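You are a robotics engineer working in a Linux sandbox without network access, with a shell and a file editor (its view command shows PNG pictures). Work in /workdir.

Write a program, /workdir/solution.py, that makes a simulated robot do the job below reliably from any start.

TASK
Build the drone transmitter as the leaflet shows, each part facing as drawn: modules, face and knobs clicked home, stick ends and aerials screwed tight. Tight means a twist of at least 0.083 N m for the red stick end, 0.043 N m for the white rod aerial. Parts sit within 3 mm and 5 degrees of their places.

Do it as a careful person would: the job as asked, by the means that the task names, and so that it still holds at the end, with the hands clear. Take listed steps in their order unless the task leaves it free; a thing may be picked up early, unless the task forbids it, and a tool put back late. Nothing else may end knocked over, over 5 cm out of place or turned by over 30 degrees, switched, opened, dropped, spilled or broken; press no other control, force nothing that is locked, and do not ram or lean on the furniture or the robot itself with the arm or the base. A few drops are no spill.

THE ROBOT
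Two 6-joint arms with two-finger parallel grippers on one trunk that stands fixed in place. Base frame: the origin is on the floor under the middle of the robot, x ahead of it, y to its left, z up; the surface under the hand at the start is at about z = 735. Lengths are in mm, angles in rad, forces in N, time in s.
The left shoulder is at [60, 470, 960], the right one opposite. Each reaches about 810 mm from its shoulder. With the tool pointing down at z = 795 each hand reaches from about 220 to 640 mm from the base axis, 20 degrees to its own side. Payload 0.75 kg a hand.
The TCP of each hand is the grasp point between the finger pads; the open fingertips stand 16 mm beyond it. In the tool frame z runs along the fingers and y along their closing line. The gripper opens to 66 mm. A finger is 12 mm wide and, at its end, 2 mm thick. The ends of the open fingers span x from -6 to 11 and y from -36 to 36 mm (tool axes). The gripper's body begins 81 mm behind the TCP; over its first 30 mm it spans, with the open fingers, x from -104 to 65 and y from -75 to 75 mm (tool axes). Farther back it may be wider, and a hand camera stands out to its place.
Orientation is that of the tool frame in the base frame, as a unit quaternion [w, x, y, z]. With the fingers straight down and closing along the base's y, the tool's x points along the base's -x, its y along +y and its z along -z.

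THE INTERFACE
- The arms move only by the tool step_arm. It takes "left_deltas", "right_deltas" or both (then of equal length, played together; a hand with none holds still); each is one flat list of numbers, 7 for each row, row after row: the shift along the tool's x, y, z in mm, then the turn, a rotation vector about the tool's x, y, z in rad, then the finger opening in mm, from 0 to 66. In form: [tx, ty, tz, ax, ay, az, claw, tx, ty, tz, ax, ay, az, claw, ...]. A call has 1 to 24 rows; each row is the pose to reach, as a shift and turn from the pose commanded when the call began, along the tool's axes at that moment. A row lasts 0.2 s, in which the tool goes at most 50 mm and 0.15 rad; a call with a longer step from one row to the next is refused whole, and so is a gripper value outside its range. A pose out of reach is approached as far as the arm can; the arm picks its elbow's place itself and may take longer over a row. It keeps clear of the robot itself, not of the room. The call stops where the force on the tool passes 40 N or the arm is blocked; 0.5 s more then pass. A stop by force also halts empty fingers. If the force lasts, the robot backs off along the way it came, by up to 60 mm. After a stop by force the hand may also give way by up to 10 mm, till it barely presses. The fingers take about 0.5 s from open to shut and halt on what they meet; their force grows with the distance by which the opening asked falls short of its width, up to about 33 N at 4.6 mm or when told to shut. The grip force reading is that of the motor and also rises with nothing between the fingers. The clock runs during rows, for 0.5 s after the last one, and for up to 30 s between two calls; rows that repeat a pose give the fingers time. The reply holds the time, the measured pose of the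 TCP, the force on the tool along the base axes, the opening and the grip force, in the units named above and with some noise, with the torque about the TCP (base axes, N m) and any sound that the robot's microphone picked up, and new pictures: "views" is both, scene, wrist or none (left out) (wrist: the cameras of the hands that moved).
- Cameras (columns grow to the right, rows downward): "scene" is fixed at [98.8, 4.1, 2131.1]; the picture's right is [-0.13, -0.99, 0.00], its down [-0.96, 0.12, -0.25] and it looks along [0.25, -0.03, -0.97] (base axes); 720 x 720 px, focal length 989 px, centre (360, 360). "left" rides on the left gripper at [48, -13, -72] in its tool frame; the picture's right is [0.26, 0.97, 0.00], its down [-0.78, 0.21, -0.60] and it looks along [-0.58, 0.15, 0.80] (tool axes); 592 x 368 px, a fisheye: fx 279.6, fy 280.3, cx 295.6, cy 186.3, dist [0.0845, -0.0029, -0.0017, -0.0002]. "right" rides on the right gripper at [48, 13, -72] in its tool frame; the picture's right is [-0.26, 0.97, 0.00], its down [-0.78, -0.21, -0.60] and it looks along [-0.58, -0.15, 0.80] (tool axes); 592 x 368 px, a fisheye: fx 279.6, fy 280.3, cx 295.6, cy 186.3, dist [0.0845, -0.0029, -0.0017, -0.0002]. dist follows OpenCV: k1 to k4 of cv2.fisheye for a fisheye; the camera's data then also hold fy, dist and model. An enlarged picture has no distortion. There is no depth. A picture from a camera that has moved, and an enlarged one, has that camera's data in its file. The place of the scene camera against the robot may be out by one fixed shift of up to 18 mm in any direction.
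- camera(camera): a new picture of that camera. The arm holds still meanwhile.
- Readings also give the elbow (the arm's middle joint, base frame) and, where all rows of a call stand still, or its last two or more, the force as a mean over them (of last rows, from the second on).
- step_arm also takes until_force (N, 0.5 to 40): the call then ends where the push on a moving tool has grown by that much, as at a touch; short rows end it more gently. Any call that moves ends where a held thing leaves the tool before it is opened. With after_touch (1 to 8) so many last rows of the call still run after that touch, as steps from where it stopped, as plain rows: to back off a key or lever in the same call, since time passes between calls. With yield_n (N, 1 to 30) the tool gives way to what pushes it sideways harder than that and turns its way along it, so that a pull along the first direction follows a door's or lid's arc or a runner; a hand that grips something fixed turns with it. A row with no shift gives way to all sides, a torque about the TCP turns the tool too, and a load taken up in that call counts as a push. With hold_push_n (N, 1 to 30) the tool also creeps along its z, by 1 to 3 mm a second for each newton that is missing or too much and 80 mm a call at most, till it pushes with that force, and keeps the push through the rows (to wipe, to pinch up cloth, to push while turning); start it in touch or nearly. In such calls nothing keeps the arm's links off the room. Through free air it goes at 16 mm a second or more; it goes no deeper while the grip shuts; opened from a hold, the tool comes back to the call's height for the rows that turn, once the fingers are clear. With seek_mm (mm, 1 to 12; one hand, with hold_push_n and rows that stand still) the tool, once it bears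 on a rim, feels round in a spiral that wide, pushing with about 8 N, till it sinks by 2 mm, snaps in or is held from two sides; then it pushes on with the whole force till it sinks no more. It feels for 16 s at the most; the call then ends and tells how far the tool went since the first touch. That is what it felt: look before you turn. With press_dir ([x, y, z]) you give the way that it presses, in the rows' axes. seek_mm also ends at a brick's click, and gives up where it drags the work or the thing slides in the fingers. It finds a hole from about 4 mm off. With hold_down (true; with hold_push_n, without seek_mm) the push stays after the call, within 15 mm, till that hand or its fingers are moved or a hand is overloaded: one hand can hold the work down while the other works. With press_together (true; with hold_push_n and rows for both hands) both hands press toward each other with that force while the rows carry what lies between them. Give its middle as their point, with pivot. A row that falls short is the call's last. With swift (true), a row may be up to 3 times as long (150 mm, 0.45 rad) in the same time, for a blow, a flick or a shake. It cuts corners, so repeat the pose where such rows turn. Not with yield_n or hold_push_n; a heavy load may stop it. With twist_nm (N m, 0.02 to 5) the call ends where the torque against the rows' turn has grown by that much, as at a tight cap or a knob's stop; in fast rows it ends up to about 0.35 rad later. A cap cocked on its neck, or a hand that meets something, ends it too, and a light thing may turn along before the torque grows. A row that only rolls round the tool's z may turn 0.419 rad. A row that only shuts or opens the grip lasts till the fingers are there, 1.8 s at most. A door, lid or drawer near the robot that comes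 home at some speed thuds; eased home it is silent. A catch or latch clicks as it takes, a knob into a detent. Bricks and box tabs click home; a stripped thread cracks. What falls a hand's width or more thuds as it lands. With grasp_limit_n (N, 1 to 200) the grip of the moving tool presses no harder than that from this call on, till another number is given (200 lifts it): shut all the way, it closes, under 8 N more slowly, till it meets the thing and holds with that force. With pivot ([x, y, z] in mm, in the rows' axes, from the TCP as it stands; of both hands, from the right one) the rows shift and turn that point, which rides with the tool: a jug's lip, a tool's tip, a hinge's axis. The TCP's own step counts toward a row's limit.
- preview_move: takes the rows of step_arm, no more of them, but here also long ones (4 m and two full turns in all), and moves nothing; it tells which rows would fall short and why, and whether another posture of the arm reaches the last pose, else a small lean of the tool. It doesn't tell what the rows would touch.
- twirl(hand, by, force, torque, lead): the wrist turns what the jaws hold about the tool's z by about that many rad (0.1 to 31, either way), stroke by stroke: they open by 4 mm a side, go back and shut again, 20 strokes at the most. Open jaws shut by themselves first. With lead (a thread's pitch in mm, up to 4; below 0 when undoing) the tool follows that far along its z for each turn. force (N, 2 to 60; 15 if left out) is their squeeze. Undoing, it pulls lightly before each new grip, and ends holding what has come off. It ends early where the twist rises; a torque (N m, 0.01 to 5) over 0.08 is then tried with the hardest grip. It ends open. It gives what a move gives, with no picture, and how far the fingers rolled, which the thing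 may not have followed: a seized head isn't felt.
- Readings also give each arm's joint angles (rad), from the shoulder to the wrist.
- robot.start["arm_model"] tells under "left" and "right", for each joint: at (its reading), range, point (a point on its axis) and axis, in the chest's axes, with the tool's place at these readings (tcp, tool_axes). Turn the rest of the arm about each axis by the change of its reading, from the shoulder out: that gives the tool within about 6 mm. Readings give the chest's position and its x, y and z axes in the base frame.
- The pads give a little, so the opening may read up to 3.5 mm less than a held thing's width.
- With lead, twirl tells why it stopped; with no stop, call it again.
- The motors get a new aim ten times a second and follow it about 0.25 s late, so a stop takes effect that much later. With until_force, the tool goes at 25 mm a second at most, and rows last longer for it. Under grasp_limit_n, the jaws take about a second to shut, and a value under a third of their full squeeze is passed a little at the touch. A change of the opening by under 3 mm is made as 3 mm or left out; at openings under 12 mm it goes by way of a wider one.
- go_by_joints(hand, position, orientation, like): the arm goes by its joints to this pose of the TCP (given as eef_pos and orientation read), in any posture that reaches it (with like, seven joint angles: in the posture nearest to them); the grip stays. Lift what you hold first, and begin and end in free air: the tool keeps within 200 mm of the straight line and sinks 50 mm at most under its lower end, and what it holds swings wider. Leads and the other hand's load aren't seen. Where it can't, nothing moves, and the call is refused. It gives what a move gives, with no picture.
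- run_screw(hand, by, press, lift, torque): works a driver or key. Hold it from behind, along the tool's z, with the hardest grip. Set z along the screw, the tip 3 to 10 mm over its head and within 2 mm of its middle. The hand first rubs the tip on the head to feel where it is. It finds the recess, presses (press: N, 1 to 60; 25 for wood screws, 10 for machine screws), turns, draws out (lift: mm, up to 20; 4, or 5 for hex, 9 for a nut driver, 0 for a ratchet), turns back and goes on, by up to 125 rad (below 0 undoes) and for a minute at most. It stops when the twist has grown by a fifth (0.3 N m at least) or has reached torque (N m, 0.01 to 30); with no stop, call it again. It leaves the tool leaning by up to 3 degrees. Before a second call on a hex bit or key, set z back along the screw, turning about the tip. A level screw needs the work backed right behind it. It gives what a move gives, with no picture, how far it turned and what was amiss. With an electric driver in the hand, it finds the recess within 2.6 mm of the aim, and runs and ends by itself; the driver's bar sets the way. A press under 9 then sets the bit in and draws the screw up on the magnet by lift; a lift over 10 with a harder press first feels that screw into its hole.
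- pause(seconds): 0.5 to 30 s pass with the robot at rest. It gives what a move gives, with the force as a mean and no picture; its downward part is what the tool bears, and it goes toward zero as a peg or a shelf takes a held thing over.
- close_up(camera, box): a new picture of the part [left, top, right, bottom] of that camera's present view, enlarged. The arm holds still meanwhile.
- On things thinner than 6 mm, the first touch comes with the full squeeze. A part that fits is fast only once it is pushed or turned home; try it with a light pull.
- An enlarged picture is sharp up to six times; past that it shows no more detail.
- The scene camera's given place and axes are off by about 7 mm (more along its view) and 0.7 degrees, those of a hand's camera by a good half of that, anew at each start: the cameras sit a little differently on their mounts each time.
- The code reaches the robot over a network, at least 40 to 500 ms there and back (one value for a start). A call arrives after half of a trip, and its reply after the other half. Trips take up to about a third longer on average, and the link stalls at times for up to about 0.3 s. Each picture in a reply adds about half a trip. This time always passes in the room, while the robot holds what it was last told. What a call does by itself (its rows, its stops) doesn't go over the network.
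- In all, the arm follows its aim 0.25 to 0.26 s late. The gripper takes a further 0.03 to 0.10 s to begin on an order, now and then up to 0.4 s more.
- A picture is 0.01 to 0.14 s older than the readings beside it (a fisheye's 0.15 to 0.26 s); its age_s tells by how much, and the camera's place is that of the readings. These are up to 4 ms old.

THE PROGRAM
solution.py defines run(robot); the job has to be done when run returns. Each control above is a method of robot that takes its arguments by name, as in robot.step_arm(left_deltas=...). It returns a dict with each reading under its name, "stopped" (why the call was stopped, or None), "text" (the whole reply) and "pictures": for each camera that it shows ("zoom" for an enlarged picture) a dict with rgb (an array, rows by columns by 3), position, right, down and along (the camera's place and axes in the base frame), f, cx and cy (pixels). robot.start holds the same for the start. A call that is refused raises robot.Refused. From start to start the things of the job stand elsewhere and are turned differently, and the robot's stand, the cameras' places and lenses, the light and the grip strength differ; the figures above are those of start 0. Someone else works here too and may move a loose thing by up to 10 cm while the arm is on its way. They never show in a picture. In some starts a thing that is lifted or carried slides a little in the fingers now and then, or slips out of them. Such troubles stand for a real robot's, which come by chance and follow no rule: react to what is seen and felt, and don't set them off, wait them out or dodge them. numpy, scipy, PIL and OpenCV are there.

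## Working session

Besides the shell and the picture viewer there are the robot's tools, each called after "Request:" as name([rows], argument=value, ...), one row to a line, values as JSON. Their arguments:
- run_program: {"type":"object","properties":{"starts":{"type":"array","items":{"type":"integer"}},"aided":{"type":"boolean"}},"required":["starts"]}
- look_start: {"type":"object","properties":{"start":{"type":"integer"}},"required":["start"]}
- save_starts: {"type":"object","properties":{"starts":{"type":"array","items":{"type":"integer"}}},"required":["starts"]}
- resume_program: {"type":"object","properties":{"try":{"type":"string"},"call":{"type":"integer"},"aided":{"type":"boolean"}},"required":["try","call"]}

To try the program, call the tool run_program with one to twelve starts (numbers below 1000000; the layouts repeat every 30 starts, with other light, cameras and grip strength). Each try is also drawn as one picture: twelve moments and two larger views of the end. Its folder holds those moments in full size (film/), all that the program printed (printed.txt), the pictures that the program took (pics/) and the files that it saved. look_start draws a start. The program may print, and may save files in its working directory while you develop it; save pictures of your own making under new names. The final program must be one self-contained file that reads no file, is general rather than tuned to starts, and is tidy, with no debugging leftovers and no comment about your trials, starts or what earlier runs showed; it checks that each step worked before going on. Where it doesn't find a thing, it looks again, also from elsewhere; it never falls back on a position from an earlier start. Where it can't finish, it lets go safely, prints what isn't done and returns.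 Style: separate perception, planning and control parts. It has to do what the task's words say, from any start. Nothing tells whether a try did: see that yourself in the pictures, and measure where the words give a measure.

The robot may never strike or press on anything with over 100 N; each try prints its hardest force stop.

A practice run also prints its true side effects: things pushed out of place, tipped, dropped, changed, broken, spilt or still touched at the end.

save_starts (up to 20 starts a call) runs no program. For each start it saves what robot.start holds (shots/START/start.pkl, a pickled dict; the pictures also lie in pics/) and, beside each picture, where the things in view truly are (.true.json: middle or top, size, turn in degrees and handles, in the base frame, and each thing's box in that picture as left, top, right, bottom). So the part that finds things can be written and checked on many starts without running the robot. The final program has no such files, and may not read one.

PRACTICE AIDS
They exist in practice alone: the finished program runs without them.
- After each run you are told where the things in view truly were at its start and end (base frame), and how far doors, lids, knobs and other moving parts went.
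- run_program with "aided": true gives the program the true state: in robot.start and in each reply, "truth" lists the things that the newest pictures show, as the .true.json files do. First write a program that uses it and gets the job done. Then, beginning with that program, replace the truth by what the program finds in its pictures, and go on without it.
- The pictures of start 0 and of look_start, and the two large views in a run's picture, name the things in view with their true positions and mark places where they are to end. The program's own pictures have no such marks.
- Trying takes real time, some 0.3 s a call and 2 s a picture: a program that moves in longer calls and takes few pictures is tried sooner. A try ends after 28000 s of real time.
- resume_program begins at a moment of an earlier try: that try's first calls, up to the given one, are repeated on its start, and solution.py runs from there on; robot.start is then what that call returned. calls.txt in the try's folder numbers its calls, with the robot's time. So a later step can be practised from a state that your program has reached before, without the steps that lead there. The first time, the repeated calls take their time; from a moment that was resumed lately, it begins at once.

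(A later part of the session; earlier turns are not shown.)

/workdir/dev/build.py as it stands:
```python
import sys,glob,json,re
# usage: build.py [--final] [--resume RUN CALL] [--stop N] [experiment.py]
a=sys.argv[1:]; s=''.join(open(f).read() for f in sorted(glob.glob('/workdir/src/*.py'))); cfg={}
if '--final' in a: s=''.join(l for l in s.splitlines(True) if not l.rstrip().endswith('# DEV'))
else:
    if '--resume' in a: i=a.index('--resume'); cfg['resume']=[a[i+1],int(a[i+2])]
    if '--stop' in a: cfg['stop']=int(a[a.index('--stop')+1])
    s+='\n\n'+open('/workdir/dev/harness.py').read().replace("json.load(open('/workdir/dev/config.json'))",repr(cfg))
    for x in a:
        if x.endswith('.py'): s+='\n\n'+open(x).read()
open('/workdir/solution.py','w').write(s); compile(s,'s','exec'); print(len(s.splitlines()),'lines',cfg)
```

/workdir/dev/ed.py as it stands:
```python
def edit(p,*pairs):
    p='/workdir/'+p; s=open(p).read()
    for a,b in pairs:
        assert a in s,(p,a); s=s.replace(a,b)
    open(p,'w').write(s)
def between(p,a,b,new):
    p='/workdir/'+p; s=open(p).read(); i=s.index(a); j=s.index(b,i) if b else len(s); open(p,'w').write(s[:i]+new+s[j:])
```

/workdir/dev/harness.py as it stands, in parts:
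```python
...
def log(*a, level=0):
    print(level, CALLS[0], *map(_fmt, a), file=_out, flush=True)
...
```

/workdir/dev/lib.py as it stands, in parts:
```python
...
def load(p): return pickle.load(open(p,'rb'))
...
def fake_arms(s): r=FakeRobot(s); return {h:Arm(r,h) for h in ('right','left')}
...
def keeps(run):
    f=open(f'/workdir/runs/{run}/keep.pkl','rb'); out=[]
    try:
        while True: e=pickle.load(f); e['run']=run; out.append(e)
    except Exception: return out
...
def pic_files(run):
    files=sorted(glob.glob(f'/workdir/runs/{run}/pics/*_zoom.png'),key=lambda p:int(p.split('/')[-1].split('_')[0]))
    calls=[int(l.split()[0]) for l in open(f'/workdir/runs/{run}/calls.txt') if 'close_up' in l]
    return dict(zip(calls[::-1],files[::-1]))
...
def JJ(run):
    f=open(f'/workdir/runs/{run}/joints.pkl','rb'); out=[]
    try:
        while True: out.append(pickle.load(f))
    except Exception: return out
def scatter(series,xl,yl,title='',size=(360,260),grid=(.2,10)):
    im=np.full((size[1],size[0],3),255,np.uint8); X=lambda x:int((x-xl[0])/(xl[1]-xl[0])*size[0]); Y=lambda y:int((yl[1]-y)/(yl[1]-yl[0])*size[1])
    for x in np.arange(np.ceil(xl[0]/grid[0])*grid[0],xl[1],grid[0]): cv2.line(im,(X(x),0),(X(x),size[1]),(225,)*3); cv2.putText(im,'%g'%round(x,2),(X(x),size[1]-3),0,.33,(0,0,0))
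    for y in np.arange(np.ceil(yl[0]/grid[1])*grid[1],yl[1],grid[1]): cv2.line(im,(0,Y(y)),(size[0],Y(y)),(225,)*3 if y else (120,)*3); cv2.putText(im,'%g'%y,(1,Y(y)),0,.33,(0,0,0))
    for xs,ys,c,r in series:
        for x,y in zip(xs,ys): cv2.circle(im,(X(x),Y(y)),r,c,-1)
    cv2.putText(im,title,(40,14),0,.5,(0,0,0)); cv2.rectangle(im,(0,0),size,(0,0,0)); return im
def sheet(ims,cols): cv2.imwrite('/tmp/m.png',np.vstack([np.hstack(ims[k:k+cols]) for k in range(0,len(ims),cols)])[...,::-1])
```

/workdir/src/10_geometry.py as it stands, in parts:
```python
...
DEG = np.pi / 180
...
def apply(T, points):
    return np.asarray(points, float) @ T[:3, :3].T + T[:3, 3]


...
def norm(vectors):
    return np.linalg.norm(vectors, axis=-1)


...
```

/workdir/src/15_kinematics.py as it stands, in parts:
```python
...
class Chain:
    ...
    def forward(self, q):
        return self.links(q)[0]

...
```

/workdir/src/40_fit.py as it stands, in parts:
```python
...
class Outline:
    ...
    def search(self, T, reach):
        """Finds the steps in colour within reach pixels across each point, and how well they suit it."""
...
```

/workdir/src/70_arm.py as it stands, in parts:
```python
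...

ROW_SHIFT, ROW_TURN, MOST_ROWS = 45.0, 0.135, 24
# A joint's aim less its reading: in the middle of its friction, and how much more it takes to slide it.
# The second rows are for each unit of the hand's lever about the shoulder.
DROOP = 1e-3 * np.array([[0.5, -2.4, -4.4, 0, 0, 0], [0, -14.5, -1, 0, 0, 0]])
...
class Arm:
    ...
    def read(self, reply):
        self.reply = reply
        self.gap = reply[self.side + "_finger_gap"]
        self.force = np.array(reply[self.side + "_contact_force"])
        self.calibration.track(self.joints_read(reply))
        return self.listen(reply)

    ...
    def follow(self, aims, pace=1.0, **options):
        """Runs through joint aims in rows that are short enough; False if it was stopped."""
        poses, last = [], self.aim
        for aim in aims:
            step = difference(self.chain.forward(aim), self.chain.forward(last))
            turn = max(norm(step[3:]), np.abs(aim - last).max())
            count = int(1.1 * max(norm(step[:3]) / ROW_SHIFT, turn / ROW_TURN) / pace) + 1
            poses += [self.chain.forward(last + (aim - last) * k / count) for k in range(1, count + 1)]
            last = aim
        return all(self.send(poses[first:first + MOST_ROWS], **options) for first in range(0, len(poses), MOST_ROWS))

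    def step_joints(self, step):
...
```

View /tmp/m.png

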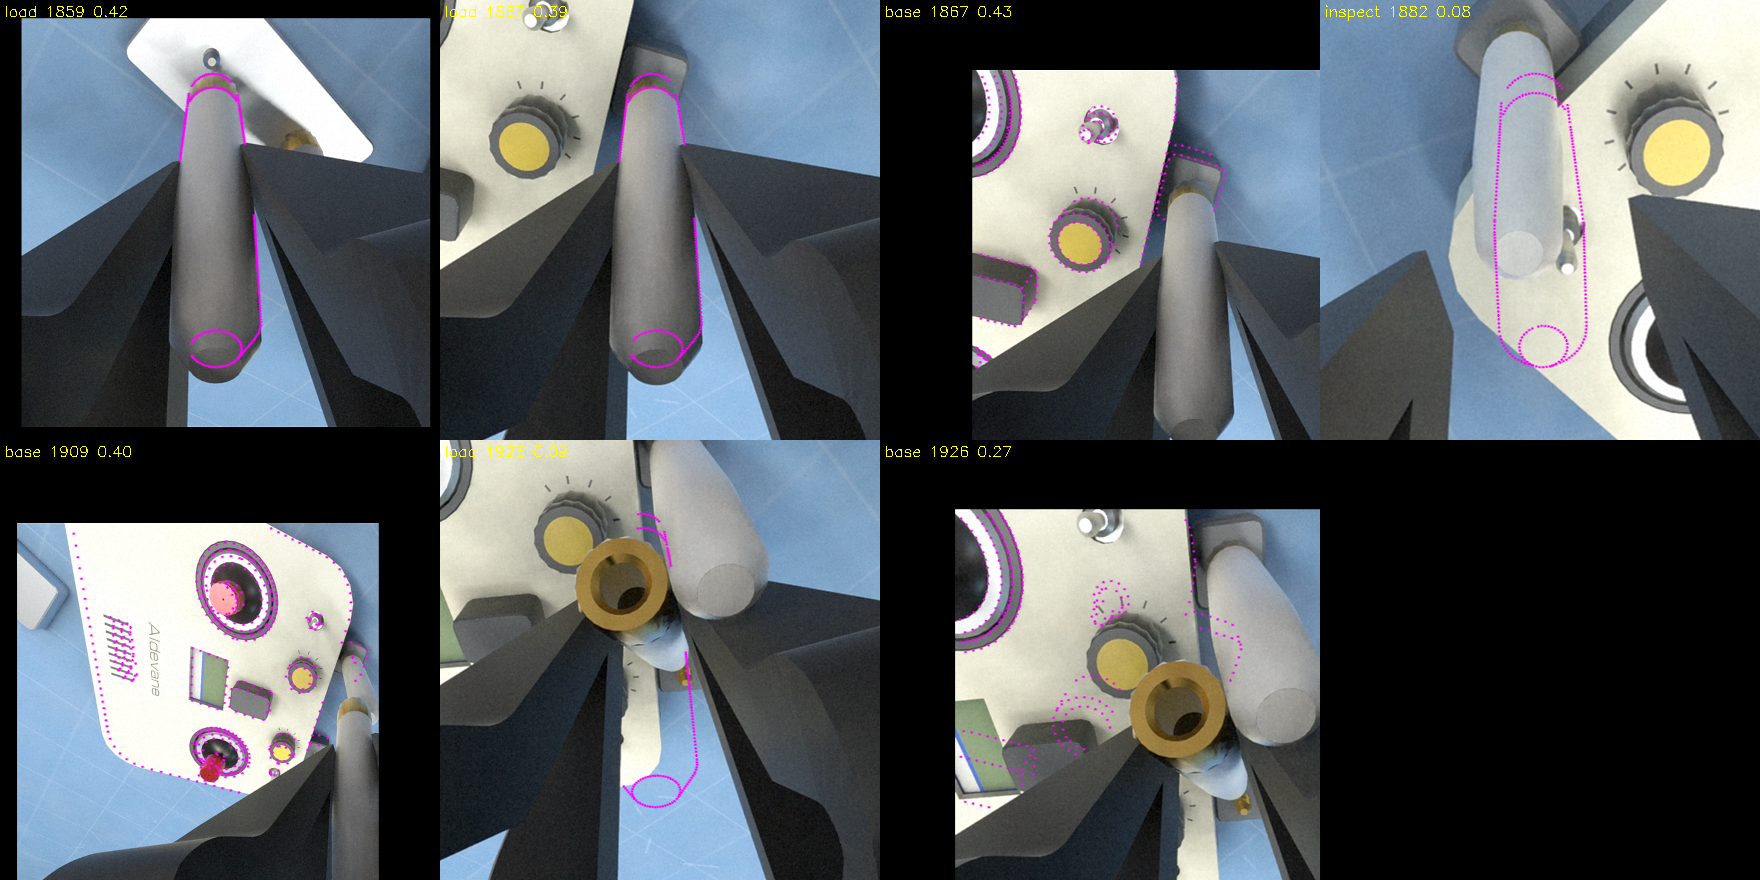

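```bash
cd /workdir; W=200 dev/lg 034_start3 3 1844 1856; echo; W=150 dev/lg 034_start3 1 835 935 | grep -v "locate\|support"
```

```text
1844   judge aerial gain 0.55 support 0.62
1844   locate aerial [-0.2 0.4 1.0 | -0.0 0.0 0.0]
1845     settle [-1.5 -2.0 -0.1 | -0.0 -0.2 -0.3] step [-0.0 -0.0 0.0 -6.2 9.6 0.0] got [0.5 0.7 -2.1 -9.1 13.1 0.4]
1846     settle [-1.2 -0.2 0.1 | 0.5 -0.3 -0.6] step [-0.0 -0.0 0.0 0.0 4.7 0.0] got [1.4 -0.0 -2.0 0.1 7.5 0.3]
1848     settle [-0.8 -2.4 -0.9 | 0.1 -0.3 -0.2] step [-0.0 -2.7 8.9 -11.2 -7.3 0.0] got [0.1 -0.3 0.7 -10.8 -3.3 -0.3]
1849     settle [-1.8 -1.2 -0.7 | 0.4 -0.0 -0.6] step [-0.0 -2.9 8.3 -0.0 -4.3 0.0] got [0.9 -0.5 0.4 0.4 -0.2 0.1]
1850     settle [-1.5 -1.4 -0.5 | 0.4 -0.1 -0.6] step [-0.0 -3.1 8.0 -3.2 -4.2 0.0] got [0.0 -0.1 0.2 -0.0 -2.6 0.0]
1851     settle [-2.0 -1.6 -0.5 | 0.3 0.1 -0.6] step [-0.0 -3.1 7.9 -3.2 -0.0 0.0] got [0.1 -0.9 2.3 -0.3 -1.4 -0.3]
1852     settle [-1.3 -1.3 0.1 | 0.4 0.0 -0.6] step [-0.0 -0.0 0.0 -3.1 7.8 13.4] got [0.4 -0.9 1.5 -5.1 5.6 11.4]
1853     settle [-1.5 -0.6 0.6 | 0.5 0.1 -0.2] step [-0.0 -0.0 0.0 0.0 7.0 0.0] got [0.0 0.5 -2.7 0.0 15.2 1.9]
1854     settle [1.3 0.7 0.4 | 0.9 -0.6 -0.1] step [-0.0 -3.9 5.5 0.0 -14.5 0.0] got [2.0 -2.4 0.6 -0.8 -12.1 2.9]
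1855     settle [0.7 -0.3 0.3 | 0.8 -0.4 -0.1] step [-6.1 -3.8 5.5 11.6 -10.6 -0.0] got [-3.5 -3.4 1.4 11.1 -15.4 -0.1]
1855   at grip [-2.3 -2.5 -0.9 | -0.0 0.4 0.5]
1856   gap 12.2 of 13.9 [-3.1 -3.4 -0.9 | -0.2 0.6 0.5]

839   at grip [-0.4 0.4 0.0 | 0.3 0.0 -0.3]
840   gap 38.9 of 39.5 [-0.1 -0.7 -0.2 | -0.0 -0.1 -0.2]
843 leave stick unit [282.5 22.5 735.0] 1.00
850   press f 0 height 4.5 miss [-0.8 1.1 -4.5 | 0.4 -0.1 -0.0] F [0.6 -0.7 -2.5] gap 38.90 wait 1
851   press f 0 height 4.5 miss [-0.9 0.9 -4.5 | 0.3 -0.1 0.0] F [-0.5 0.8 -1.8] gap 38.90 wait 2
852   press f 0 height 4.0 miss [-0.4 0.2 -4.0 | 0.2 -0.2 0.1] F [-0.3 -1.9 7.2] gap 38.90 wait 0
853   press f 1 height 4.1 miss [-0.4 0.3 -4.1 | 0.2 -0.2 0.1] F [-1.2 1.6 8.8] gap 38.90 wait 0
854   press f 3 height 4.2 miss [-0.4 0.3 -4.2 | 0.2 -0.2 0.1] F [-3.2 5.1 10.5] gap 38.90 wait 0
855   press f 4 height 4.2 miss [-0.3 0.2 -4.2 | 0.2 -0.2 0.1] F [0.5 -0.3 14.6] gap 38.90 wait 0
856   press f 4 height 4.3 miss [-0.4 0.2 -4.3 | 0.2 -0.2 0.1] F [-2.0 3.5 12.5] gap 38.90 wait 0
856 SETBACK the stick unit does not come down on the table
856 leave stick unit [388.7 253.1 735.0] 1.00
863   press f 0 height 2.6 miss [-0.1 0.8 -2.6 | 0.1 -0.1 -0.0] F [0.6 -1.4 0.8] gap 38.90 wait 1
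864   press f 0 height 2.5 miss [-0.9 0.6 -2.5 | 0.1 0.1 -0.2] F [-3.6 2.2 7.1] gap 38.90 wait 0
865   press f 2 height 2.7 miss [-1.0 0.8 -2.7 | 0.1 0.1 -0.1] F [1.8 -1.6 2.0] gap 38.90 wait 1
866   press f 2 height 2.5 miss [-0.8 0.7 -2.5 | 0.1 0.1 -0.1] F [1.5 -0.8 0.0] gap 38.90 wait 2
867   press f 2 height 2.4 miss [-1.3 0.6 -2.4 | 0.1 0.2 0.0] F [-3.5 1.3 9.5] gap 38.90 wait 0
868   press f 3 height 2.6 miss [-1.4 0.8 -2.6 | 0.2 0.1 0.2] F [2.2 -0.6 3.6] gap 38.90 wait 1
869   press f 3 height 2.6 miss [-1.3 0.8 -2.6 | 0.2 0.1 0.2] F [-0.5 -0.8 1.0] gap 38.90 wait 2
870   press f 3 height 2.7 miss [-1.7 0.9 -2.7 | 0.3 0.1 0.0] F [-2.2 0.6 9.7] gap 38.90 wait 0
871   press f 4 height 2.6 miss [-1.9 1.0 -2.6 | 0.4 0.2 0.0] F [0.8 -0.9 1.1] gap 38.90 wait 1
872   press f 4 height 2.5 miss [-1.8 1.0 -2.5 | 0.4 0.1 0.1] F [1.8 -1.2 0.7] gap 38.90 wait 2
873   press f 4 height 2.4 miss [-1.8 0.9 -2.4 | 0.4 0.1 0.1] F [-0.2 -0.2 11.0] gap 38.90 wait 0
874   press f 4 height 2.5 miss [-1.8 0.9 -2.5 | 0.5 0.0 0.1] F [2.3 -3.5 3.8] gap 38.90 wait 1
875   press f 4 height 2.5 miss [-1.4 0.4 -2.5 | 0.4 -0.1 0.2] F [1.4 -1.4 0.9] gap 38.90 wait 2
876   press f 4 height 2.4 miss [-1.2 0.1 -2.4 | 0.3 -0.1 0.1] F [-1.1 1.1 11.1] gap 38.90 wait 0
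884 CHECKPOINT t 896 cpu 31
884 take left stick unit [388.9 253.3 760.1] lean 0 cost 0.0
900   at grip [0.4 -0.4 1.0 | 0.1 -0.3 -0.0]
901   gap 38.9 of 39.5 [-0.2 -0.4 -0.2 | 0.1 -0.1 -0.0]
904 leave stick unit [282.5 22.5 735.0] 1.00
911   press f 0 height 4.9 miss [0.2 0.5 -4.9 | -0.0 -0.4 -0.2] F [-0.5 0.1 -0.6] gap 38.90 wait 1
912   press f 0 height 4.4 miss [0.4 -0.1 -4.4 | -0.2 -0.4 0.1] F [-1.5 2.3 4.6] gap 38.90 wait 0
913   press f 1 height 4.4 miss [0.3 0.1 -4.4 | -0.1 -0.4 0.3] F [-1.7 3.0 8.2] gap 38.90 wait 0
914   press f 3 height 4.3 miss [-0.1 0.6 -4.3 | 0.0 -0.3 0.3] F [-1.9 2.5 15.0] gap 38.90 wait 0
915   press f 4 height 4.2 miss [-0.1 0.7 -4.2 | 0.0 -0.3 0.2] F [-1.7 0.8 12.7] gap 38.90 wait 0
916   press f 4 height 4.3 miss [-0.4 0.7 -4.3 | 0.0 -0.2 0.2] F [-2.1 1.6 12.4] gap 38.90 wait 0
916 SETBACK the stick unit does not come down on the table
916 leave stick unit [389.0 253.4 735.0] 1.00
923   press f 0 height 4.2 miss [-0.5 -0.6 -4.2 | -0.2 -0.1 -0.0] F [0.6 -0.8 0.6] gap 38.90 wait 1
924   press f 0 height 4.0 miss [-0.4 -0.2 -4.0 | -0.0 -0.1 0.0] F [-2.5 3.6 11.2] gap 38.90 wait 0
925   press f 2 height 3.9 miss [-0.8 0.1 -3.9 | 0.1 -0.0 0.0] F [-2.4 1.2 13.2] gap 38.90 wait 0
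926   press f 3 height 4.1 miss [-1.4 0.6 -4.1 | 0.4 -0.0 -0.3] F [-1.9 1.9 15.4] gap 38.90 wait 0
927   press f 4 height 4.0 miss [-1.4 0.7 -4.0 | 0.5 -0.1 -0.2] F [0.8 -0.5 5.9] gap 38.90 wait 1
928   press f 4 height 3.9 miss [-1.3 0.7 -3.9 | 0.5 -0.1 -0.2] F [0.8 -1.3 4.6] gap 38.90 wait 2
929   press f 4 height 3.8 miss [-1.3 0.7 -3.8 | 0.5 -0.1 -0.1] F [-0.2 0.5 11.1] gap 38.90 wait 0
930   press f 4 height 4.0 miss [-1.3 0.7 -4.0 | 0.7 -0.2 -0.0] F [0.2 -1.2 5.6] gap 38.90 wait 1
931   press f 4 height 3.8 miss [-1.2 0.6 -3.8 | 0.7 -0.3 0.2] F [2.4 -0.8 5.1] gap 38.90 wait 2
932   press f 4 height 4.0 miss [-1.4 0.7 -4.0 | 0.7 -0.2 -0.1] F [-4.1 3.3 15.0] gap 38.90 wait 0
932 SETBACK the stick unit does not come down on the table
932 leave stick unit [389.0 253.4 735.0] 1.00
```

```bash
cd /workdir; cat src/40_fit.py; cat > /tmp/a.py <<'EOF'
import re,glob,numpy as np
for run in sorted(glob.glob('/workdir/runs/034_*')):
    G=[];Z={}; n=0; side=None
    for l in open(run+'/log.txt'):
        if 'at grip' in l: G.append([float(x) for x in re.findall(r'-?\d+\.\d',l.split('grip')[1])])
        if 'settle' in l: n+=1
        m=re.search(r'inspect (.*) support (\S+) (\S+) \[(.*) \| (.*)\]',l)
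        if m: Z.setdefault(m[1],[]).append(float(m[4].split()[2]))
    G=np.array(G); print(run[-8:],n,'settles; grip xy>1.5:',(np.hypot(G[:,0],G[:,1])>1.5).sum(),'of',len(G),'z',{k[:5]:v for k,v in Z.items()})
EOF
python3 /tmp/a.py
```

```text
# =============================================================================
# Perception: fitting a shape to the edges in a picture
# =============================================================================

def shaded(material, normals):
    """The tone that faces of these materials and directions are expected to have."""
    return np.log(ALBEDO[material] * (0.55 + 0.45 * np.clip(normals[:, 2:], -0.3, 1)) + 25)


class Outline:
    """Points on the edges of a mesh that a view shows, and the steps in colour found across them."""

    def __init__(self, view, mesh, T, others=(), count=500):
        self.view = view
        to_camera = inverse(view.T) @ T
        eye = inverse(to_camera)[:3, 3]
        front = ((eye - mesh.quads[:, 0]) * mesh.normals).sum(1) > 0
        a, b = front[mesh.sides.T]
        chosen = np.flatnonzero((mesh.crease & (a | b)) | (a != b))
        ends = apply(to_camera, mesh.edges[chosen])
        seen = view.pixels(ends)
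        keep = (ends[..., 2].min(1) > 15) & (seen.max(1) > 0).all(1) & (seen.min(1) < view.size).all(1)
        chosen, lengths = chosen[keep], np.minimum(norm(seen[keep, 1] - seen[keep, 0]), 600)
        total = np.r_[0, np.cumsum(lengths)]
        spacing = max(total[-1] / (2 * count), 3.0)
        marks = np.arange(spacing / 2, total[-1], spacing)
        k = np.searchsorted(total, marks) - 1
        self.edge, self.fraction = chosen[k], (marks - total[k]) / lengths[k]
        self.points, self.tangents = self.on_mesh(mesh)
        pixels, normals, local = self.project(T)

        quads = np.concatenate([apply(to_camera, mesh.quads)] + [view.local(other.quads) for other in others])
        holes = np.concatenate([np.zeros(len(mesh.quads), bool)]
                               + [other.material == MATERIAL["open"] for other in others] + [[False]])
        tones = np.concatenate([shaded(mesh.material, mesh.normals @ T[:3, :3].T)]
                               + [shaded(other.material, other.normals) for other in others]
                               + [shaded([MATERIAL["mat"]], EZ[None])])
        both = np.concatenate([pixels - normals, pixels + normals])
        depth, face = cast(quads, view.rays(both))
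        through = holes[face]
        depth[through], face[through] = cast(quads[:len(mesh.quads)], view.rays(both[through]))
        depth, face = depth.reshape(2, -1), face.reshape(2, -1)
        own = (face >= 0) & (face < len(mesh.quads))
        slack = 0.6 + 4 * local[:, 2] / view.f + 9 * ~mesh.crease[self.edge]
        keep = (view.inside(pixels, 4) & (depth.min(0) > local[:, 2] - slack)
                & (own & (depth < local[:, 2] + 3 * slack)).any(0) & (face[0] != face[1]))
        if view.hand is not None:
            wide = np.concatenate([pixels - 5 * normals, pixels + 5 * normals])
            keep &= np.isinf(cast(view.hand.quads, view.rays(wide))[0]).reshape(2, -1).all(0)
        self.contrast = tones[face[1]] - tones[face[0]]
        self.only(keep)

    def on_mesh(self, mesh):
        start, end = mesh.edges[self.edge, 0], mesh.edges[self.edge, 1]
        return start + (end - start) * self.fraction[:, None], unit(end - start)

    def project(self, T):
        to_camera = inverse(self.view.T) @ T
        local = apply(to_camera, self.points)
        pixels = self.view.pixels(local)
        along = unit(self.view.pixels(local + 0.05 * self.tangents @ to_camera[:3, :3].T) - pixels)
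        return pixels, np.c_[-along[:, 1], along[:, 0]], local

    def only(self, keep):
        self.contrast, self.edge, self.fraction = self.contrast[keep], self.edge[keep], self.fraction[keep]
        self.points, self.tangents = self.points[keep], self.tangents[keep]

    def slopes(self, T):
        """How many pixels each point moves across its edge by a nudge of T."""
        _, normals, local = self.project(T)
        pull = np.c_[normals, -(normals * local[:, :2]).sum(1) / local[:, 2]] * (self.view.f / local[:, 2:])
        pull = pull @ self.view.T[:3, :3].T
        return np.c_[pull, np.cross(self.points @ T[:3, :3].T, pull)]

    def search(self, T, reach):
        """Finds the steps in colour within reach pixels across each point, and how well they suit it."""
        self.origin, self.normals, _ = self.project(T)
        self.stride = max(1.0, reach / 40)
        steps = np.arange(-np.ceil(reach / self.stride) - 2, np.ceil(reach / self.stride) + 2.1) * self.stride
        line = self.origin[:, None] + steps[None, :, None] * self.normals[:, None]
        along = np.c_[self.normals[:, 1], -self.normals[:, 0]][:, None]
        profile = sum(sample(self.view.tone, line + side * along) for side in (-2, 0, 2)) / 3
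        change = profile[:, 2:] - profile[:, :-2]
        size = norm(change)
        expected = norm(self.contrast)[:, None]
        agree = (change * self.contrast[:, None]).sum(2) / np.maximum(size * expected, 1e-6)
        trust = np.clip(expected / 0.4, 0, 0.85)
        faint = np.maximum(0.08, 0.12 * expected)
        suit = size ** 2 / (size ** 2 + faint ** 2) * (1 - trust + trust * np.clip(agree + 0.3, 0, 1))
        before, middle, after = size[:, :-2], size[:, 1:-1], size[:, 2:]
        peak = (middle > before) & (middle >= after)
        vertex = 0.5 * (before - after) / np.minimum(before - 2 * middle + after, -1e-9)
        self.offsets = steps[2:-2] + self.stride * np.where(peak, vertex, 0)
        self.suit = suit[:, 1:-1] * peak

    def scores(self, moves, spread):
        """How well the edges suit after each of many moves (pixels across, one row for each)."""
        width = self.suit.shape[1]
        table = np.zeros_like(self.suit)
        padded = np.pad(self.suit, ((0, 0), (width, width)))
        span = min(int(2.5 * spread / self.stride) + 1, width)
        for k in range(-span, span + 1):
            table = np.maximum(table, padded[:, width + k:2 * width + k] * np.exp(-0.5 * (k * self.stride / spread) ** 2))
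        index = np.clip(moves / self.stride + width / 2, 0, width - 1).astype(np.intp)
        return table.ravel()[index + width * np.arange(len(table))].mean(1)

    def match(self, T, spread):
        """Each point's distance to the steps near it (pixels), its weight, and the best step's merit."""
        moved = ((self.view.project(apply(T, self.points)) - self.origin) * self.normals).sum(1)
        gap = self.offsets - moved[:, None]
        weights = self.suit * np.exp(-0.5 * (gap / spread) ** 2)
        total, best = weights.sum(1), weights.max(1)
        return (weights * gap).sum(1) / np.maximum(total, 1e-9), best * total / (total + 0.05), best


@dataclass
class Estimate:
    """A pose, the covariance of a nudge of it, and the share of its edges that a picture bore out."""
    T: np.ndarray
    cov: np.ndarray
    support: float = 0.0


def within(T, shift, turn, axes=None):
    """An estimate with these standard deviations along and about the given axes."""
    frame = np.kron(np.eye(2), np.eye(3) if axes is None else axes[:3, :3])
    spread = np.r_[np.broadcast_to(shift, 3), np.broadcast_to(turn, 3)]
    return Estimate(T, frame @ np.diag(spread ** 2 + 1e-10) @ frame.T)


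TRIALS = np.r_[np.zeros((1, 6)), np.random.default_rng(1).normal(size=(1199, 6))]


def fit(view, mesh, prior, others=(), least_contrast=0.0):
    """The pose of a mesh that suits both the prior estimate and the edges in a view."""
    def edges(T, count):
        found = Outline(view, mesh, T, others, count)
        if len(found.points) < count / 3:
            found = Outline(view, mesh, T, others, 6 * count)
        found.only(norm(found.contrast) >= least_contrast)
        return found

    T, root, stiffness = prior.T, np.linalg.cholesky(prior.cov), np.linalg.inv(prior.cov)
    per_mm = view.f / norm(view.local(apply(T, (mesh.low + mesh.high) / 2)))
    sharp = max(1.0, 0.2 * per_mm)
    spread = np.inf
    for scale in 0.4 ** np.arange(4):
        outline = edges(T, 160)
        if len(outline.points) < 12:
            return Estimate(prior.T, prior.cov)
        steps = scale * TRIALS @ root.T
        moves = steps @ outline.slopes(T).T
        spread = max(0.22 * np.sqrt((moves ** 2).mean()), sharp)
        outline.search(T, 13 * spread)
        away = steps + difference(T, prior.T)
        T = nudged(T, steps[np.argmax(outline.scores(moves, spread) - 0.004 * (away @ stiffness * away).sum(1))])
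        if spread <= 1.5 * sharp:
            break
    outline = edges(T, 500)
    if len(outline.points) < 12:
        return Estimate(prior.T, prior.cov)
    outline.search(T, 4 * spread + 3)
    trust = min(1.0, 60 / len(outline.points)) / (0.7 * sharp) ** 2
    for spread in np.r_[np.geomspace(1.3 * spread, sharp, 5), sharp]:
        miss, weights, merit = outline.match(T, spread)
        J = outline.slopes(T)
        weighted = J.T * weights * trust
        cov = np.linalg.inv(weighted @ J + stiffness)
        T = nudged(T, cov @ (1.2 * weighted @ miss + stiffness @ difference(prior.T, T)))
    return Estimate(T, (cov + cov.T) / 2, merit.mean())


def wary_fit(view, mesh, prior, others=()):
    """Like fit, but a pose that is far off the prior wins if the edges bear it out clearly better."""
    near, far = (fit(view, mesh, Estimate(prior.T, scale ** 2 * prior.cov), others) for scale in (1, 3.5))
    return far if far.support > near.support + 0.1 else near

4_start1 288 settles; grip xy>1.5: 0 of 29 z {'batte': [0.1], 'board': [-0.1], 'radio': [-2.0], 'displ': [0.3], 'motor': [0.9, 1.0], 'toggl': [2.2, 1.2], 'stick': [-1.4, -1.4], 'face': [-0.1], 'knob': [-0.2, -1.5], 'aeria': [0.0, -0.1]}
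_start10 451 settles; grip xy>1.5: 0 of 34 z {'batte': [0.5], 'board': [-4.0, -0.4], 'radio': [-0.6], 'displ': [-4.5], 'motor': [0.7, -1.3], 'toggl': [2.2, -0.6], 'stick': [-1.7, -1.2], 'face': [-1.0], 'knob': [-0.6, -0.9], 'aeria': [-0.3, -0.1]}
4_start2 296 settles; grip xy>1.5: 0 of 35 z {'batte': [0.1], 'board': [-0.5], 'radio': [0.0], 'displ': [-0.6], 'motor': [0.5, 0.7], 'toggl': [1.3, 1.0], 'stick': [-1.2, -1.5], 'face': [-0.6], 'knob': [-0.8, -0.2], 'aeria': [0.1, 0.1]}
4_start3 470 settles; grip xy>1.5: 2 of 36 z {'batte': [-2.6], 'board': [-3.6], 'radio': [-3.7], 'displ': [-3.7], 'motor': [-1.2, 0.7], 'toggl': [2.8, 2.0], 'stick': [-1.2, -2.6], 'face': [-0.7], 'knob': [-1.8, -1.6], 'aeria': [-0.8]}
4_start4 291 settles; grip xy>1.5: 1 of 33 z {'batte': [0.6], 'board': [-0.4], 'radio': [2.9], 'displ': [0.3], 'motor': [0.6, 0.5], 'toggl': [1.8, 2.4], 'stick': [-2.0, -1.2], 'face': [-0.6], 'knob': [-0.6, -0.3], 'aeria': [0.5, -0.0]}
4_start5 293 settles; grip xy>1.5: 0 of 33 z {'batte': [0.6], 'board': [-0.5], 'radio': [0.3], 'displ': [0.3], 'motor': [0.7, 0.6], 'toggl': [1.8, 1.5], 'stick': [-1.2, -1.1], 'face': [-0.8], 'knob': [-1.0, -1.2], 'aeria': [0.1, 0.1]}
4_start6 251 settles; grip xy>1.5: 1 of 31 z {'batte': [0.8], 'board': [-0.4], 'radio': [-0.5], 'displ': [-0.1], 'motor': [0.5, 0.4], 'toggl': [2.5, 2.4], 'stick': [-1.2, -1.3], 'face': [-0.7], 'knob': [-1.1, -0.6], 'aeria': [-0.2, 0.2]}
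4_start8 240 settles; grip xy>1.5: 0 of 32 z {'batte': [0.3], 'board': [-0.3], 'radio': [-1.0], 'displ': [-0.5], 'motor': [1.0, 0.8], 'toggl': [2.5, 3.3], 'stick': [-1.5, -1.4], 'face': [-0.2], 'knob': [-0.5, -0.4], 'aeria': [0.8, 0.5]}
```

```bash
cd /workdir; cat > /tmp/a.py <<'EOF'
exec(open('/workdir/dev/lib.py').read())
import re
ims=[]
for s in (1,2,3,4,5,6,8,10):
    run=f'034_start{s}'; K=keeps(run)
    B=[e for e in K if e['tag']=='base']
    H=[];last=None;ins=False
    for l in open(f'/workdir/runs/{run}/log.txt'):
        w=l.split()
        if len(w)>2 and w[2]=='insert': ins=True
        if 'press f' in l: last=(int(w[1]),float(w[6]))
        if len(w)>2 and w[2]=='inspect' and ins: H.append(last); ins=False
    S=[([e['call'] for e in B],[e['found'][0][2,3]-735 for e in B],(255,0,0),2),([e['call'] for e in B],[np.arccos(e['found'][0][2,2])/DEG for e in B],(0,160,0),1),
       ([h[0] for h in H],[h[1] for h in H],(0,0,255),4)]
    ims.append(scatter(S,(0,2000),(-7,7),run,size=(450,300),grid=(200,1)))
sheet(ims,4)
EOF
python3 /tmp/a.py
```

```text
(no output)
```

View /tmp/m.png

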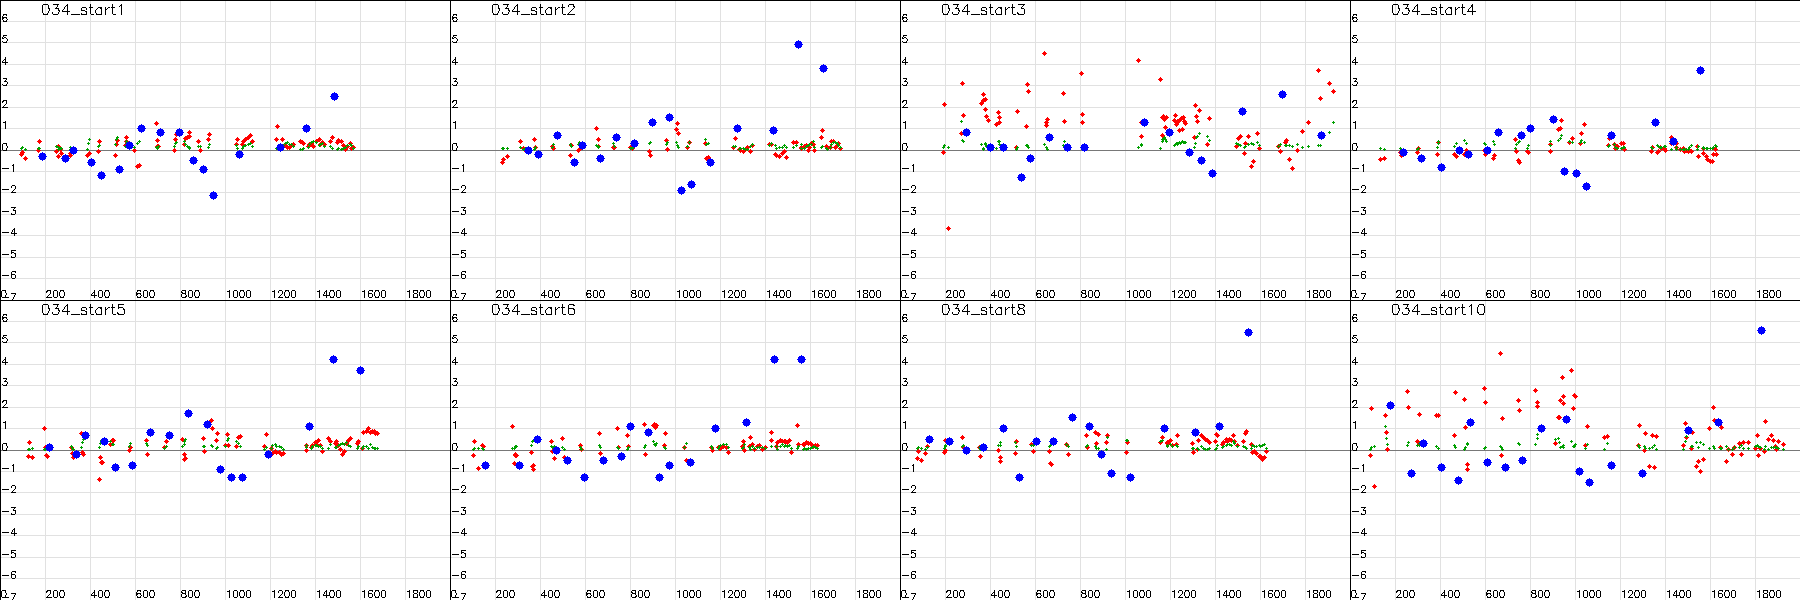

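```bash
cd /workdir; sed -n 600,630p runs/034_start3/calls.txt | cut -c1-110; cat > /tmp/a.py <<'EOF'
exec(open('/workdir/dev/lib.py').read())
for s in (3,10,1,4):
    run=f'034_start{s}'; P=pic_files(run); J={r['call']:r for r in JJ(run)}
    arm=fake_arms(s)['right']; D=[]
    t={int(l.split()[0]):float(l.split()[1]) for l in open(f'/workdir/runs/{run}/calls.txt') if l.split()[0].isdigit()}
    for c in P:
        if c-1 in J and c+1 in P and J[c-1]['side']=='right' and 'glide' in J[c-1]['by']:
            a,b=[json.load(open(P[k][:-3]+'json')) for k in (c,c+1)]
            e=apply(arm.chain.forward(J[c-1]['q']),arm.stated_mount[:3,3])
            D.append([norm(e-a['position']),norm(np.array(a['position'])-b['position']),a.get('age_s',0),t[c]-t[c-1],t[c+1]-t[c]])
    print(run,len(D)); print(np.percentile(D,[10,50,90,100],axis=0))
print(a.keys())
EOF
python3 /tmp/a.py
```

```text
600 614.7 s step_arm
601 615.6 s step_arm
602 616.8 s step_arm
603 616.8 s close_up
604 619.5 s step_arm
605 619.5 s close_up
606 621.2 s step_arm
607 621.3 s close_up
608 621.4 s close_up
609 622.2 s step_arm
610 623.2 s step_arm
611 624.2 s step_arm
612 625.2 s step_arm
613 626.2 s step_arm
614 627.2 s step_arm
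615 628.1 s step_arm
616 629.1 s step_arm
617 630.1 s step_arm
618 631.0 s step_arm
619 631.8 s step_arm
620 632.7 s step_arm
621 633.9 s step_arm
622 635.3 s step_arm
623 635.3 s close_up
624 635.4 s close_up
625 640.4 s step_arm
626 645.0 s step_arm
627 645.0 s close_up
628 645.1 s close_up
629 647.0 s step_arm
630 647.1 s close_up
034_start3 105
[[0.26 0.   0.2  0.   0.1 ]
 [0.42 0.1  0.21 0.1  0.1 ]
 [0.7  0.37 0.22 0.1  0.2 ]
 [0.86 1.22 0.23 0.1  0.2 ]]
034_start10 107
[[0.22 0.   0.2  0.   0.1 ]
 [0.43 0.1  0.21 0.1  0.1 ]
 [0.73 0.3  0.23 0.1  0.2 ]
 [0.83 0.55 0.23 0.1  0.2 ]]
034_start1 97
[[0.23 0.1  0.2  0.2  0.4 ]
 [0.46 0.14 0.22 0.3  0.4 ]
 [1.04 0.24 0.23 0.3  0.5 ]
 [2.27 0.51 0.23 0.5  0.6 ]]
034_start4 111
[[0.28 0.1  0.21 0.3  0.5 ]
 [0.54 0.14 0.22 0.4  0.5 ]
 [0.98 0.32 0.24 0.4  0.6 ]
 [1.52 0.76 0.24 0.5  0.7 ]]
dict_keys(['position', 'right', 'down', 'along', 'f', 'cx', 'cy', 'age_s'])
```

```bash
cd /workdir; cat > /tmp/e.py <<'EOF'
exec(open('/workdir/dev/ed.py').read())
edit('src/70_arm.py',
("ROW_SHIFT, ROW_TURN, MOST_ROWS = 45.0, 0.135, 24\n","ROW_SHIFT, ROW_TURN, MOST_ROWS = 45.0, 0.135, 24\nREST_ROWS = 2  # the arm trails its aim, and a picture is older than its readings\n"),
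("""            last = aim
        return all(""","""            last = aim
        poses += poses[-1:] * REST_ROWS
        return all("""))
EOF
python3 /tmp/e.py; python3 dev/build.py --stop 3
```

```text
2599 lines {'stop': 3}
```

Request:
run_program(starts=[3,10,6,13])

```text
start 3: the program ran to its end; ended at 525 s after 414 calls; force stops 1, the hardest at 40 N; side effects: none; picture: runs/035_start3/film.png
truly, at the start (base frame, mm): grey transmitter base middle [544.0, 152.0, 749.0], turned 70.0 degrees; green transmitter board middle [357.0, 453.0, 743.0], turned 170.0 degrees; teal transmitter battery middle [294.0, 117.0, 747.0], turned -148.0 degrees; control stick unit middle [596.0, 383.0, 762.0], turned 80.0 degrees; orange toggle switch unit middle [302.0, 302.0, 761.0], turned 163.0 degrees; silver vibration motor middle [278.0, 217.0, 748.0], turned -164.0 degrees; control stick unit middle [384.0, 253.0, 762.0], turned 101.0 degrees; orange toggle switch unit middle [322.0, 538.0, 761.0], turned -23.0 degrees; silver vibration motor middle [368.0, 65.0, 748.0], turned 59.0 degrees; blue display module middle [474.0, 542.0, 744.0], turned -73.0 degrees; silver radio module middle [407.0, 49.0, 744.0], turned 99.0 degrees; cream transmitter face middle [505.0, -94.0, 751.0], turned 79.0 degrees; red stick end middle [280.0, -222.0, 741.0], turned 169.0 degrees; yellow-topped knob middle [306.0, -36.0, 742.0], turned -169.0 degrees; white rod aerial middle [426.0, -257.0, 793.0], turned -99.0 degrees; red stick end middle [344.0, -125.0, 741.0], turned 108.0 degrees
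truly, at the end (base frame, mm): grey transmitter base middle [363.0, -140.0, 749.0], turned 41.0 degrees; green transmitter board middle [360.0, -138.0, 749.0], turned 41.0 degrees; teal transmitter battery middle [400.0, -183.0, 753.0], turned 41.0 degrees; control stick unit middle [596.0, 383.0, 762.0], turned 80.0 degrees; orange toggle switch unit middle [302.0, 302.0, 761.0], turned 163.0 degrees; silver vibration motor middle [278.0, 217.0, 748.0], turned -164.0 degrees; control stick unit middle [384.0, 253.0, 762.0], turned 101.0 degrees; orange toggle switch unit middle [322.0, 538.0, 761.0], turned -23.0 degrees; silver vibration motor middle [368.0, 65.0, 748.0], turned 59.0 degrees; blue display module middle [474.0, 542.0, 744.0], turned -73.0 degrees; silver radio module middle [348.0, -123.0, 759.0], turned 41.0 degrees; cream transmitter face middle [538.0, -397.0, 751.0], turned 60.0 degrees; red stick end middle [280.0, -222.0, 741.0], turned 169.0 degrees; yellow-topped knob middle [306.0, -36.0, 742.0], turned -169.0 degrees; white rod aerial middle [426.0, -257.0, 793.0], turned -99.0 degrees; red stick end middle [457.0, -498.0, 741.0], turned -180.0 degrees
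stuck dev stop

start 10: the program ran to its end; ended at 469 s after 363 calls; force stops 0; side effects: none; picture: runs/035_start10/film.png
truly, at the start (base frame, mm): grey transmitter base middle [520.0, -24.0, 749.0], turned -89.0 degrees; green transmitter board middle [598.0, 137.0, 743.0], turned 113.0 degrees; teal transmitter battery middle [504.0, 375.0, 747.0], turned 120.0 degrees; control stick unit middle [648.0, -30.0, 762.0], turned 168.0 degrees; orange toggle switch unit middle [477.0, 278.0, 761.0], turned 44.0 degrees; silver vibration motor middle [293.0, 197.0, 748.0], turned 22.0 degrees; control stick unit middle [365.0, 102.0, 762.0], turned 161.0 degrees; orange toggle switch unit middle [376.0, 203.0, 761.0], turned 20.0 degrees; silver vibration motor middle [328.0, -142.0, 748.0], turned -147.0 degrees; blue display module middle [678.0, 186.0, 744.0], turned -73.0 degrees; silver radio module middle [548.0, 270.0, 744.0], turned 171.0 degrees; cream transmitter face middle [535.0, -318.0, 751.0], turned 52.0 degrees; red stick end middle [334.0, 48.0, 741.0], turned -10.0 degrees; yellow-topped knob middle [478.0, 144.0, 742.0], turned -154.0 degrees; white rod aerial middle [379.0, -329.0, 793.0], turned -117.0 degrees; red stick end middle [369.0, -236.0, 741.0], turned 118.0 degrees
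truly, at the end (base frame, mm): grey transmitter base middle [424.0, -195.0, 749.0], turned -117.0 degrees; green transmitter board middle [427.0, -197.0, 749.0], turned -117.0 degrees; teal transmitter battery middle [373.0, -169.0, 753.0], turned -117.0 degrees; control stick unit middle [648.0, -30.0, 762.0], turned 168.0 degrees; orange toggle switch unit middle [477.0, 278.0, 761.0], turned 44.0 degrees; silver vibration motor middle [293.0, 197.0, 748.0], turned 22.0 degrees; control stick unit middle [365.0, 102.0, 762.0], turned 161.0 degrees; orange toggle switch unit middle [376.0, 203.0, 761.0], turned 20.0 degrees; silver vibration motor middle [328.0, -142.0, 748.0], turned -147.0 degrees; blue display module middle [678.0, 186.0, 744.0], turned -73.0 degrees; silver radio module middle [444.0, -205.0, 759.0], turned -117.0 degrees; cream transmitter face middle [535.0, -318.0, 751.0], turned 52.0 degrees; red stick end middle [334.0, 48.0, 741.0], turned -10.0 degrees; yellow-topped knob middle [478.0, 144.0, 742.0], turned -154.0 degrees; white rod aerial middle [379.0, -329.0, 793.0], turned -117.0 degrees; red stick end middle [336.0, -56.0, 741.0], turned -150.0 degrees
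stuck dev stop

start 6: the program ran to its end; ended at 537 s after 372 calls; force stops 0; side effects: none; picture: runs/035_start6/film.png
truly, at the start (base frame, mm): grey transmitter base middle [472.0, -120.0, 749.0], turned 80.0 degrees; green transmitter board middle [502.0, 53.0, 743.0], turned 91.0 degrees; teal transmitter battery middle [331.0, -90.0, 747.0], turned -139.0 degrees; control stick unit middle [600.0, 277.0, 762.0], turned 43.0 degrees; orange toggle switch unit middle [452.0, 347.0, 761.0], turned 21.0 degrees; silver vibration motor middle [285.0, 46.0, 748.0], turned 14.0 degrees; control stick unit middle [335.0, -14.0, 762.0], turned 175.0 degrees; orange toggle switch unit middle [565.0, 4.0, 761.0], turned 101.0 degrees; silver vibration motor middle [581.0, 82.0, 748.0], turned -115.0 degrees; blue display module middle [456.0, 149.0, 744.0], turned 54.0 degrees; silver radio module middle [399.0, 240.0, 744.0], turned 146.0 degrees; cream transmitter face middle [551.0, -457.0, 751.0], turned 95.0 degrees; red stick end middle [437.0, 70.0, 741.0], turned -124.0 degrees; yellow-topped knob middle [642.0, -106.0, 742.0], turned 68.0 degrees; white rod aerial middle [373.0, -333.0, 793.0], turned -125.0 degrees; red stick end middle [338.0, 41.0, 741.0], turned -78.0 degrees
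truly, at the end (base frame, mm): grey transmitter base middle [438.0, -198.0, 749.0], turned 125.0 degrees; green transmitter board middle [435.0, -200.0, 749.0], turned 125.0 degrees; teal transmitter battery middle [484.0, -164.0, 753.0], turned 125.0 degrees; control stick unit middle [600.0, 277.0, 762.0], turned 43.0 degrees; orange toggle switch unit middle [452.0, 347.0, 761.0], turned 21.0 degrees; silver vibration motor middle [285.0, 46.0, 748.0], turned 14.0 degrees; control stick unit middle [335.0, -14.0, 762.0], turned 175.0 degrees; orange toggle switch unit middle [565.0, 4.0, 761.0], turned 101.0 degrees; silver vibration motor middle [581.0, 82.0, 748.0], turned -115.0 degrees; blue display module middle [456.0, 149.0, 744.0], turned 54.0 degrees; silver radio module middle [420.0, -211.0, 759.0], turned -55.0 degrees; cream transmitter face middle [551.0, -457.0, 751.0], turned 95.0 degrees; red stick end middle [437.0, 70.0, 741.0], turned -124.0 degrees; yellow-topped knob middle [642.0, -106.0, 742.0], turned 68.0 degrees; white rod aerial middle [373.0, -333.0, 793.0], turned -125.0 degrees; red stick end middle [338.0, 41.0, 741.0], turned -78.0 degrees
stuck dev stop

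start 13: the program ran to its end; ended at 517 s after 359 calls; force stops 0; side effects: none; picture: runs/035_start13/film.png
truly, at the start (base frame, mm): grey transmitter base middle [467.0, -116.0, 749.0], turned -94.0 degrees; green transmitter board middle [283.0, -139.0, 743.0], turned 67.0 degrees; teal transmitter battery middle [476.0, 206.0, 747.0], turned 36.0 degrees; control stick unit middle [415.0, 78.0, 762.0], turned -13.0 degrees; orange toggle switch unit middle [343.0, -13.0, 761.0], turned -5.0 degrees; silver vibration motor middle [548.0, 62.0, 748.0], turned -177.0 degrees; control stick unit middle [296.0, 93.0, 762.0], turned -172.0 degrees; orange toggle switch unit middle [303.0, -19.0, 761.0], turned 149.0 degrees; silver vibration motor middle [315.0, 193.0, 748.0], turned 152.0 degrees; blue display module middle [628.0, -55.0, 744.0], turned -162.0 degrees; silver radio module middle [477.0, 94.0, 744.0], turned 16.0 degrees; cream transmitter face middle [534.0, -374.0, 751.0], turned -179.0 degrees; red stick end middle [246.0, -69.0, 741.0], turned 105.0 degrees; yellow-topped knob middle [467.0, -254.0, 742.0], turned -31.0 degrees; white rod aerial middle [391.0, -453.0, 793.0], turned -95.0 degrees; red stick end middle [339.0, -231.0, 741.0], turned -106.0 degrees
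truly, at the end (base frame, mm): grey transmitter base middle [412.0, -199.0, 749.0], turned -109.0 degrees; green transmitter board middle [416.0, -200.0, 749.0], turned -109.0 degrees; teal transmitter battery middle [359.0, -180.0, 753.0], turned -109.0 degrees; control stick unit middle [415.0, 78.0, 762.0], turned -13.0 degrees; orange toggle switch unit middle [343.0, -13.0, 761.0], turned -5.0 degrees; silver vibration motor middle [548.0, 62.0, 748.0], turned -177.0 degrees; control stick unit middle [296.0, 93.0, 762.0], turned -172.0 degrees; orange toggle switch unit middle [303.0, -19.0, 761.0], turned 149.0 degrees; silver vibration motor middle [315.0, 193.0, 748.0], turned 152.0 degrees; blue display module middle [628.0, -55.0, 744.0], turned -162.0 degrees; silver radio module middle [434.0, -206.0, 759.0], turned -109.0 degrees; cream transmitter face middle [534.0, -374.0, 751.0], turned -179.0 degrees; red stick end middle [246.0, -69.0, 741.0], turned 105.0 degrees; yellow-topped knob middle [377.0, -357.0, 742.0], turned 0.0 degrees; white rod aerial middle [391.0, -453.0, 793.0], turned -95.0 degrees; red stick end middle [357.0, -639.0, 741.0], turned -90.0 degrees
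stuck dev stop
```

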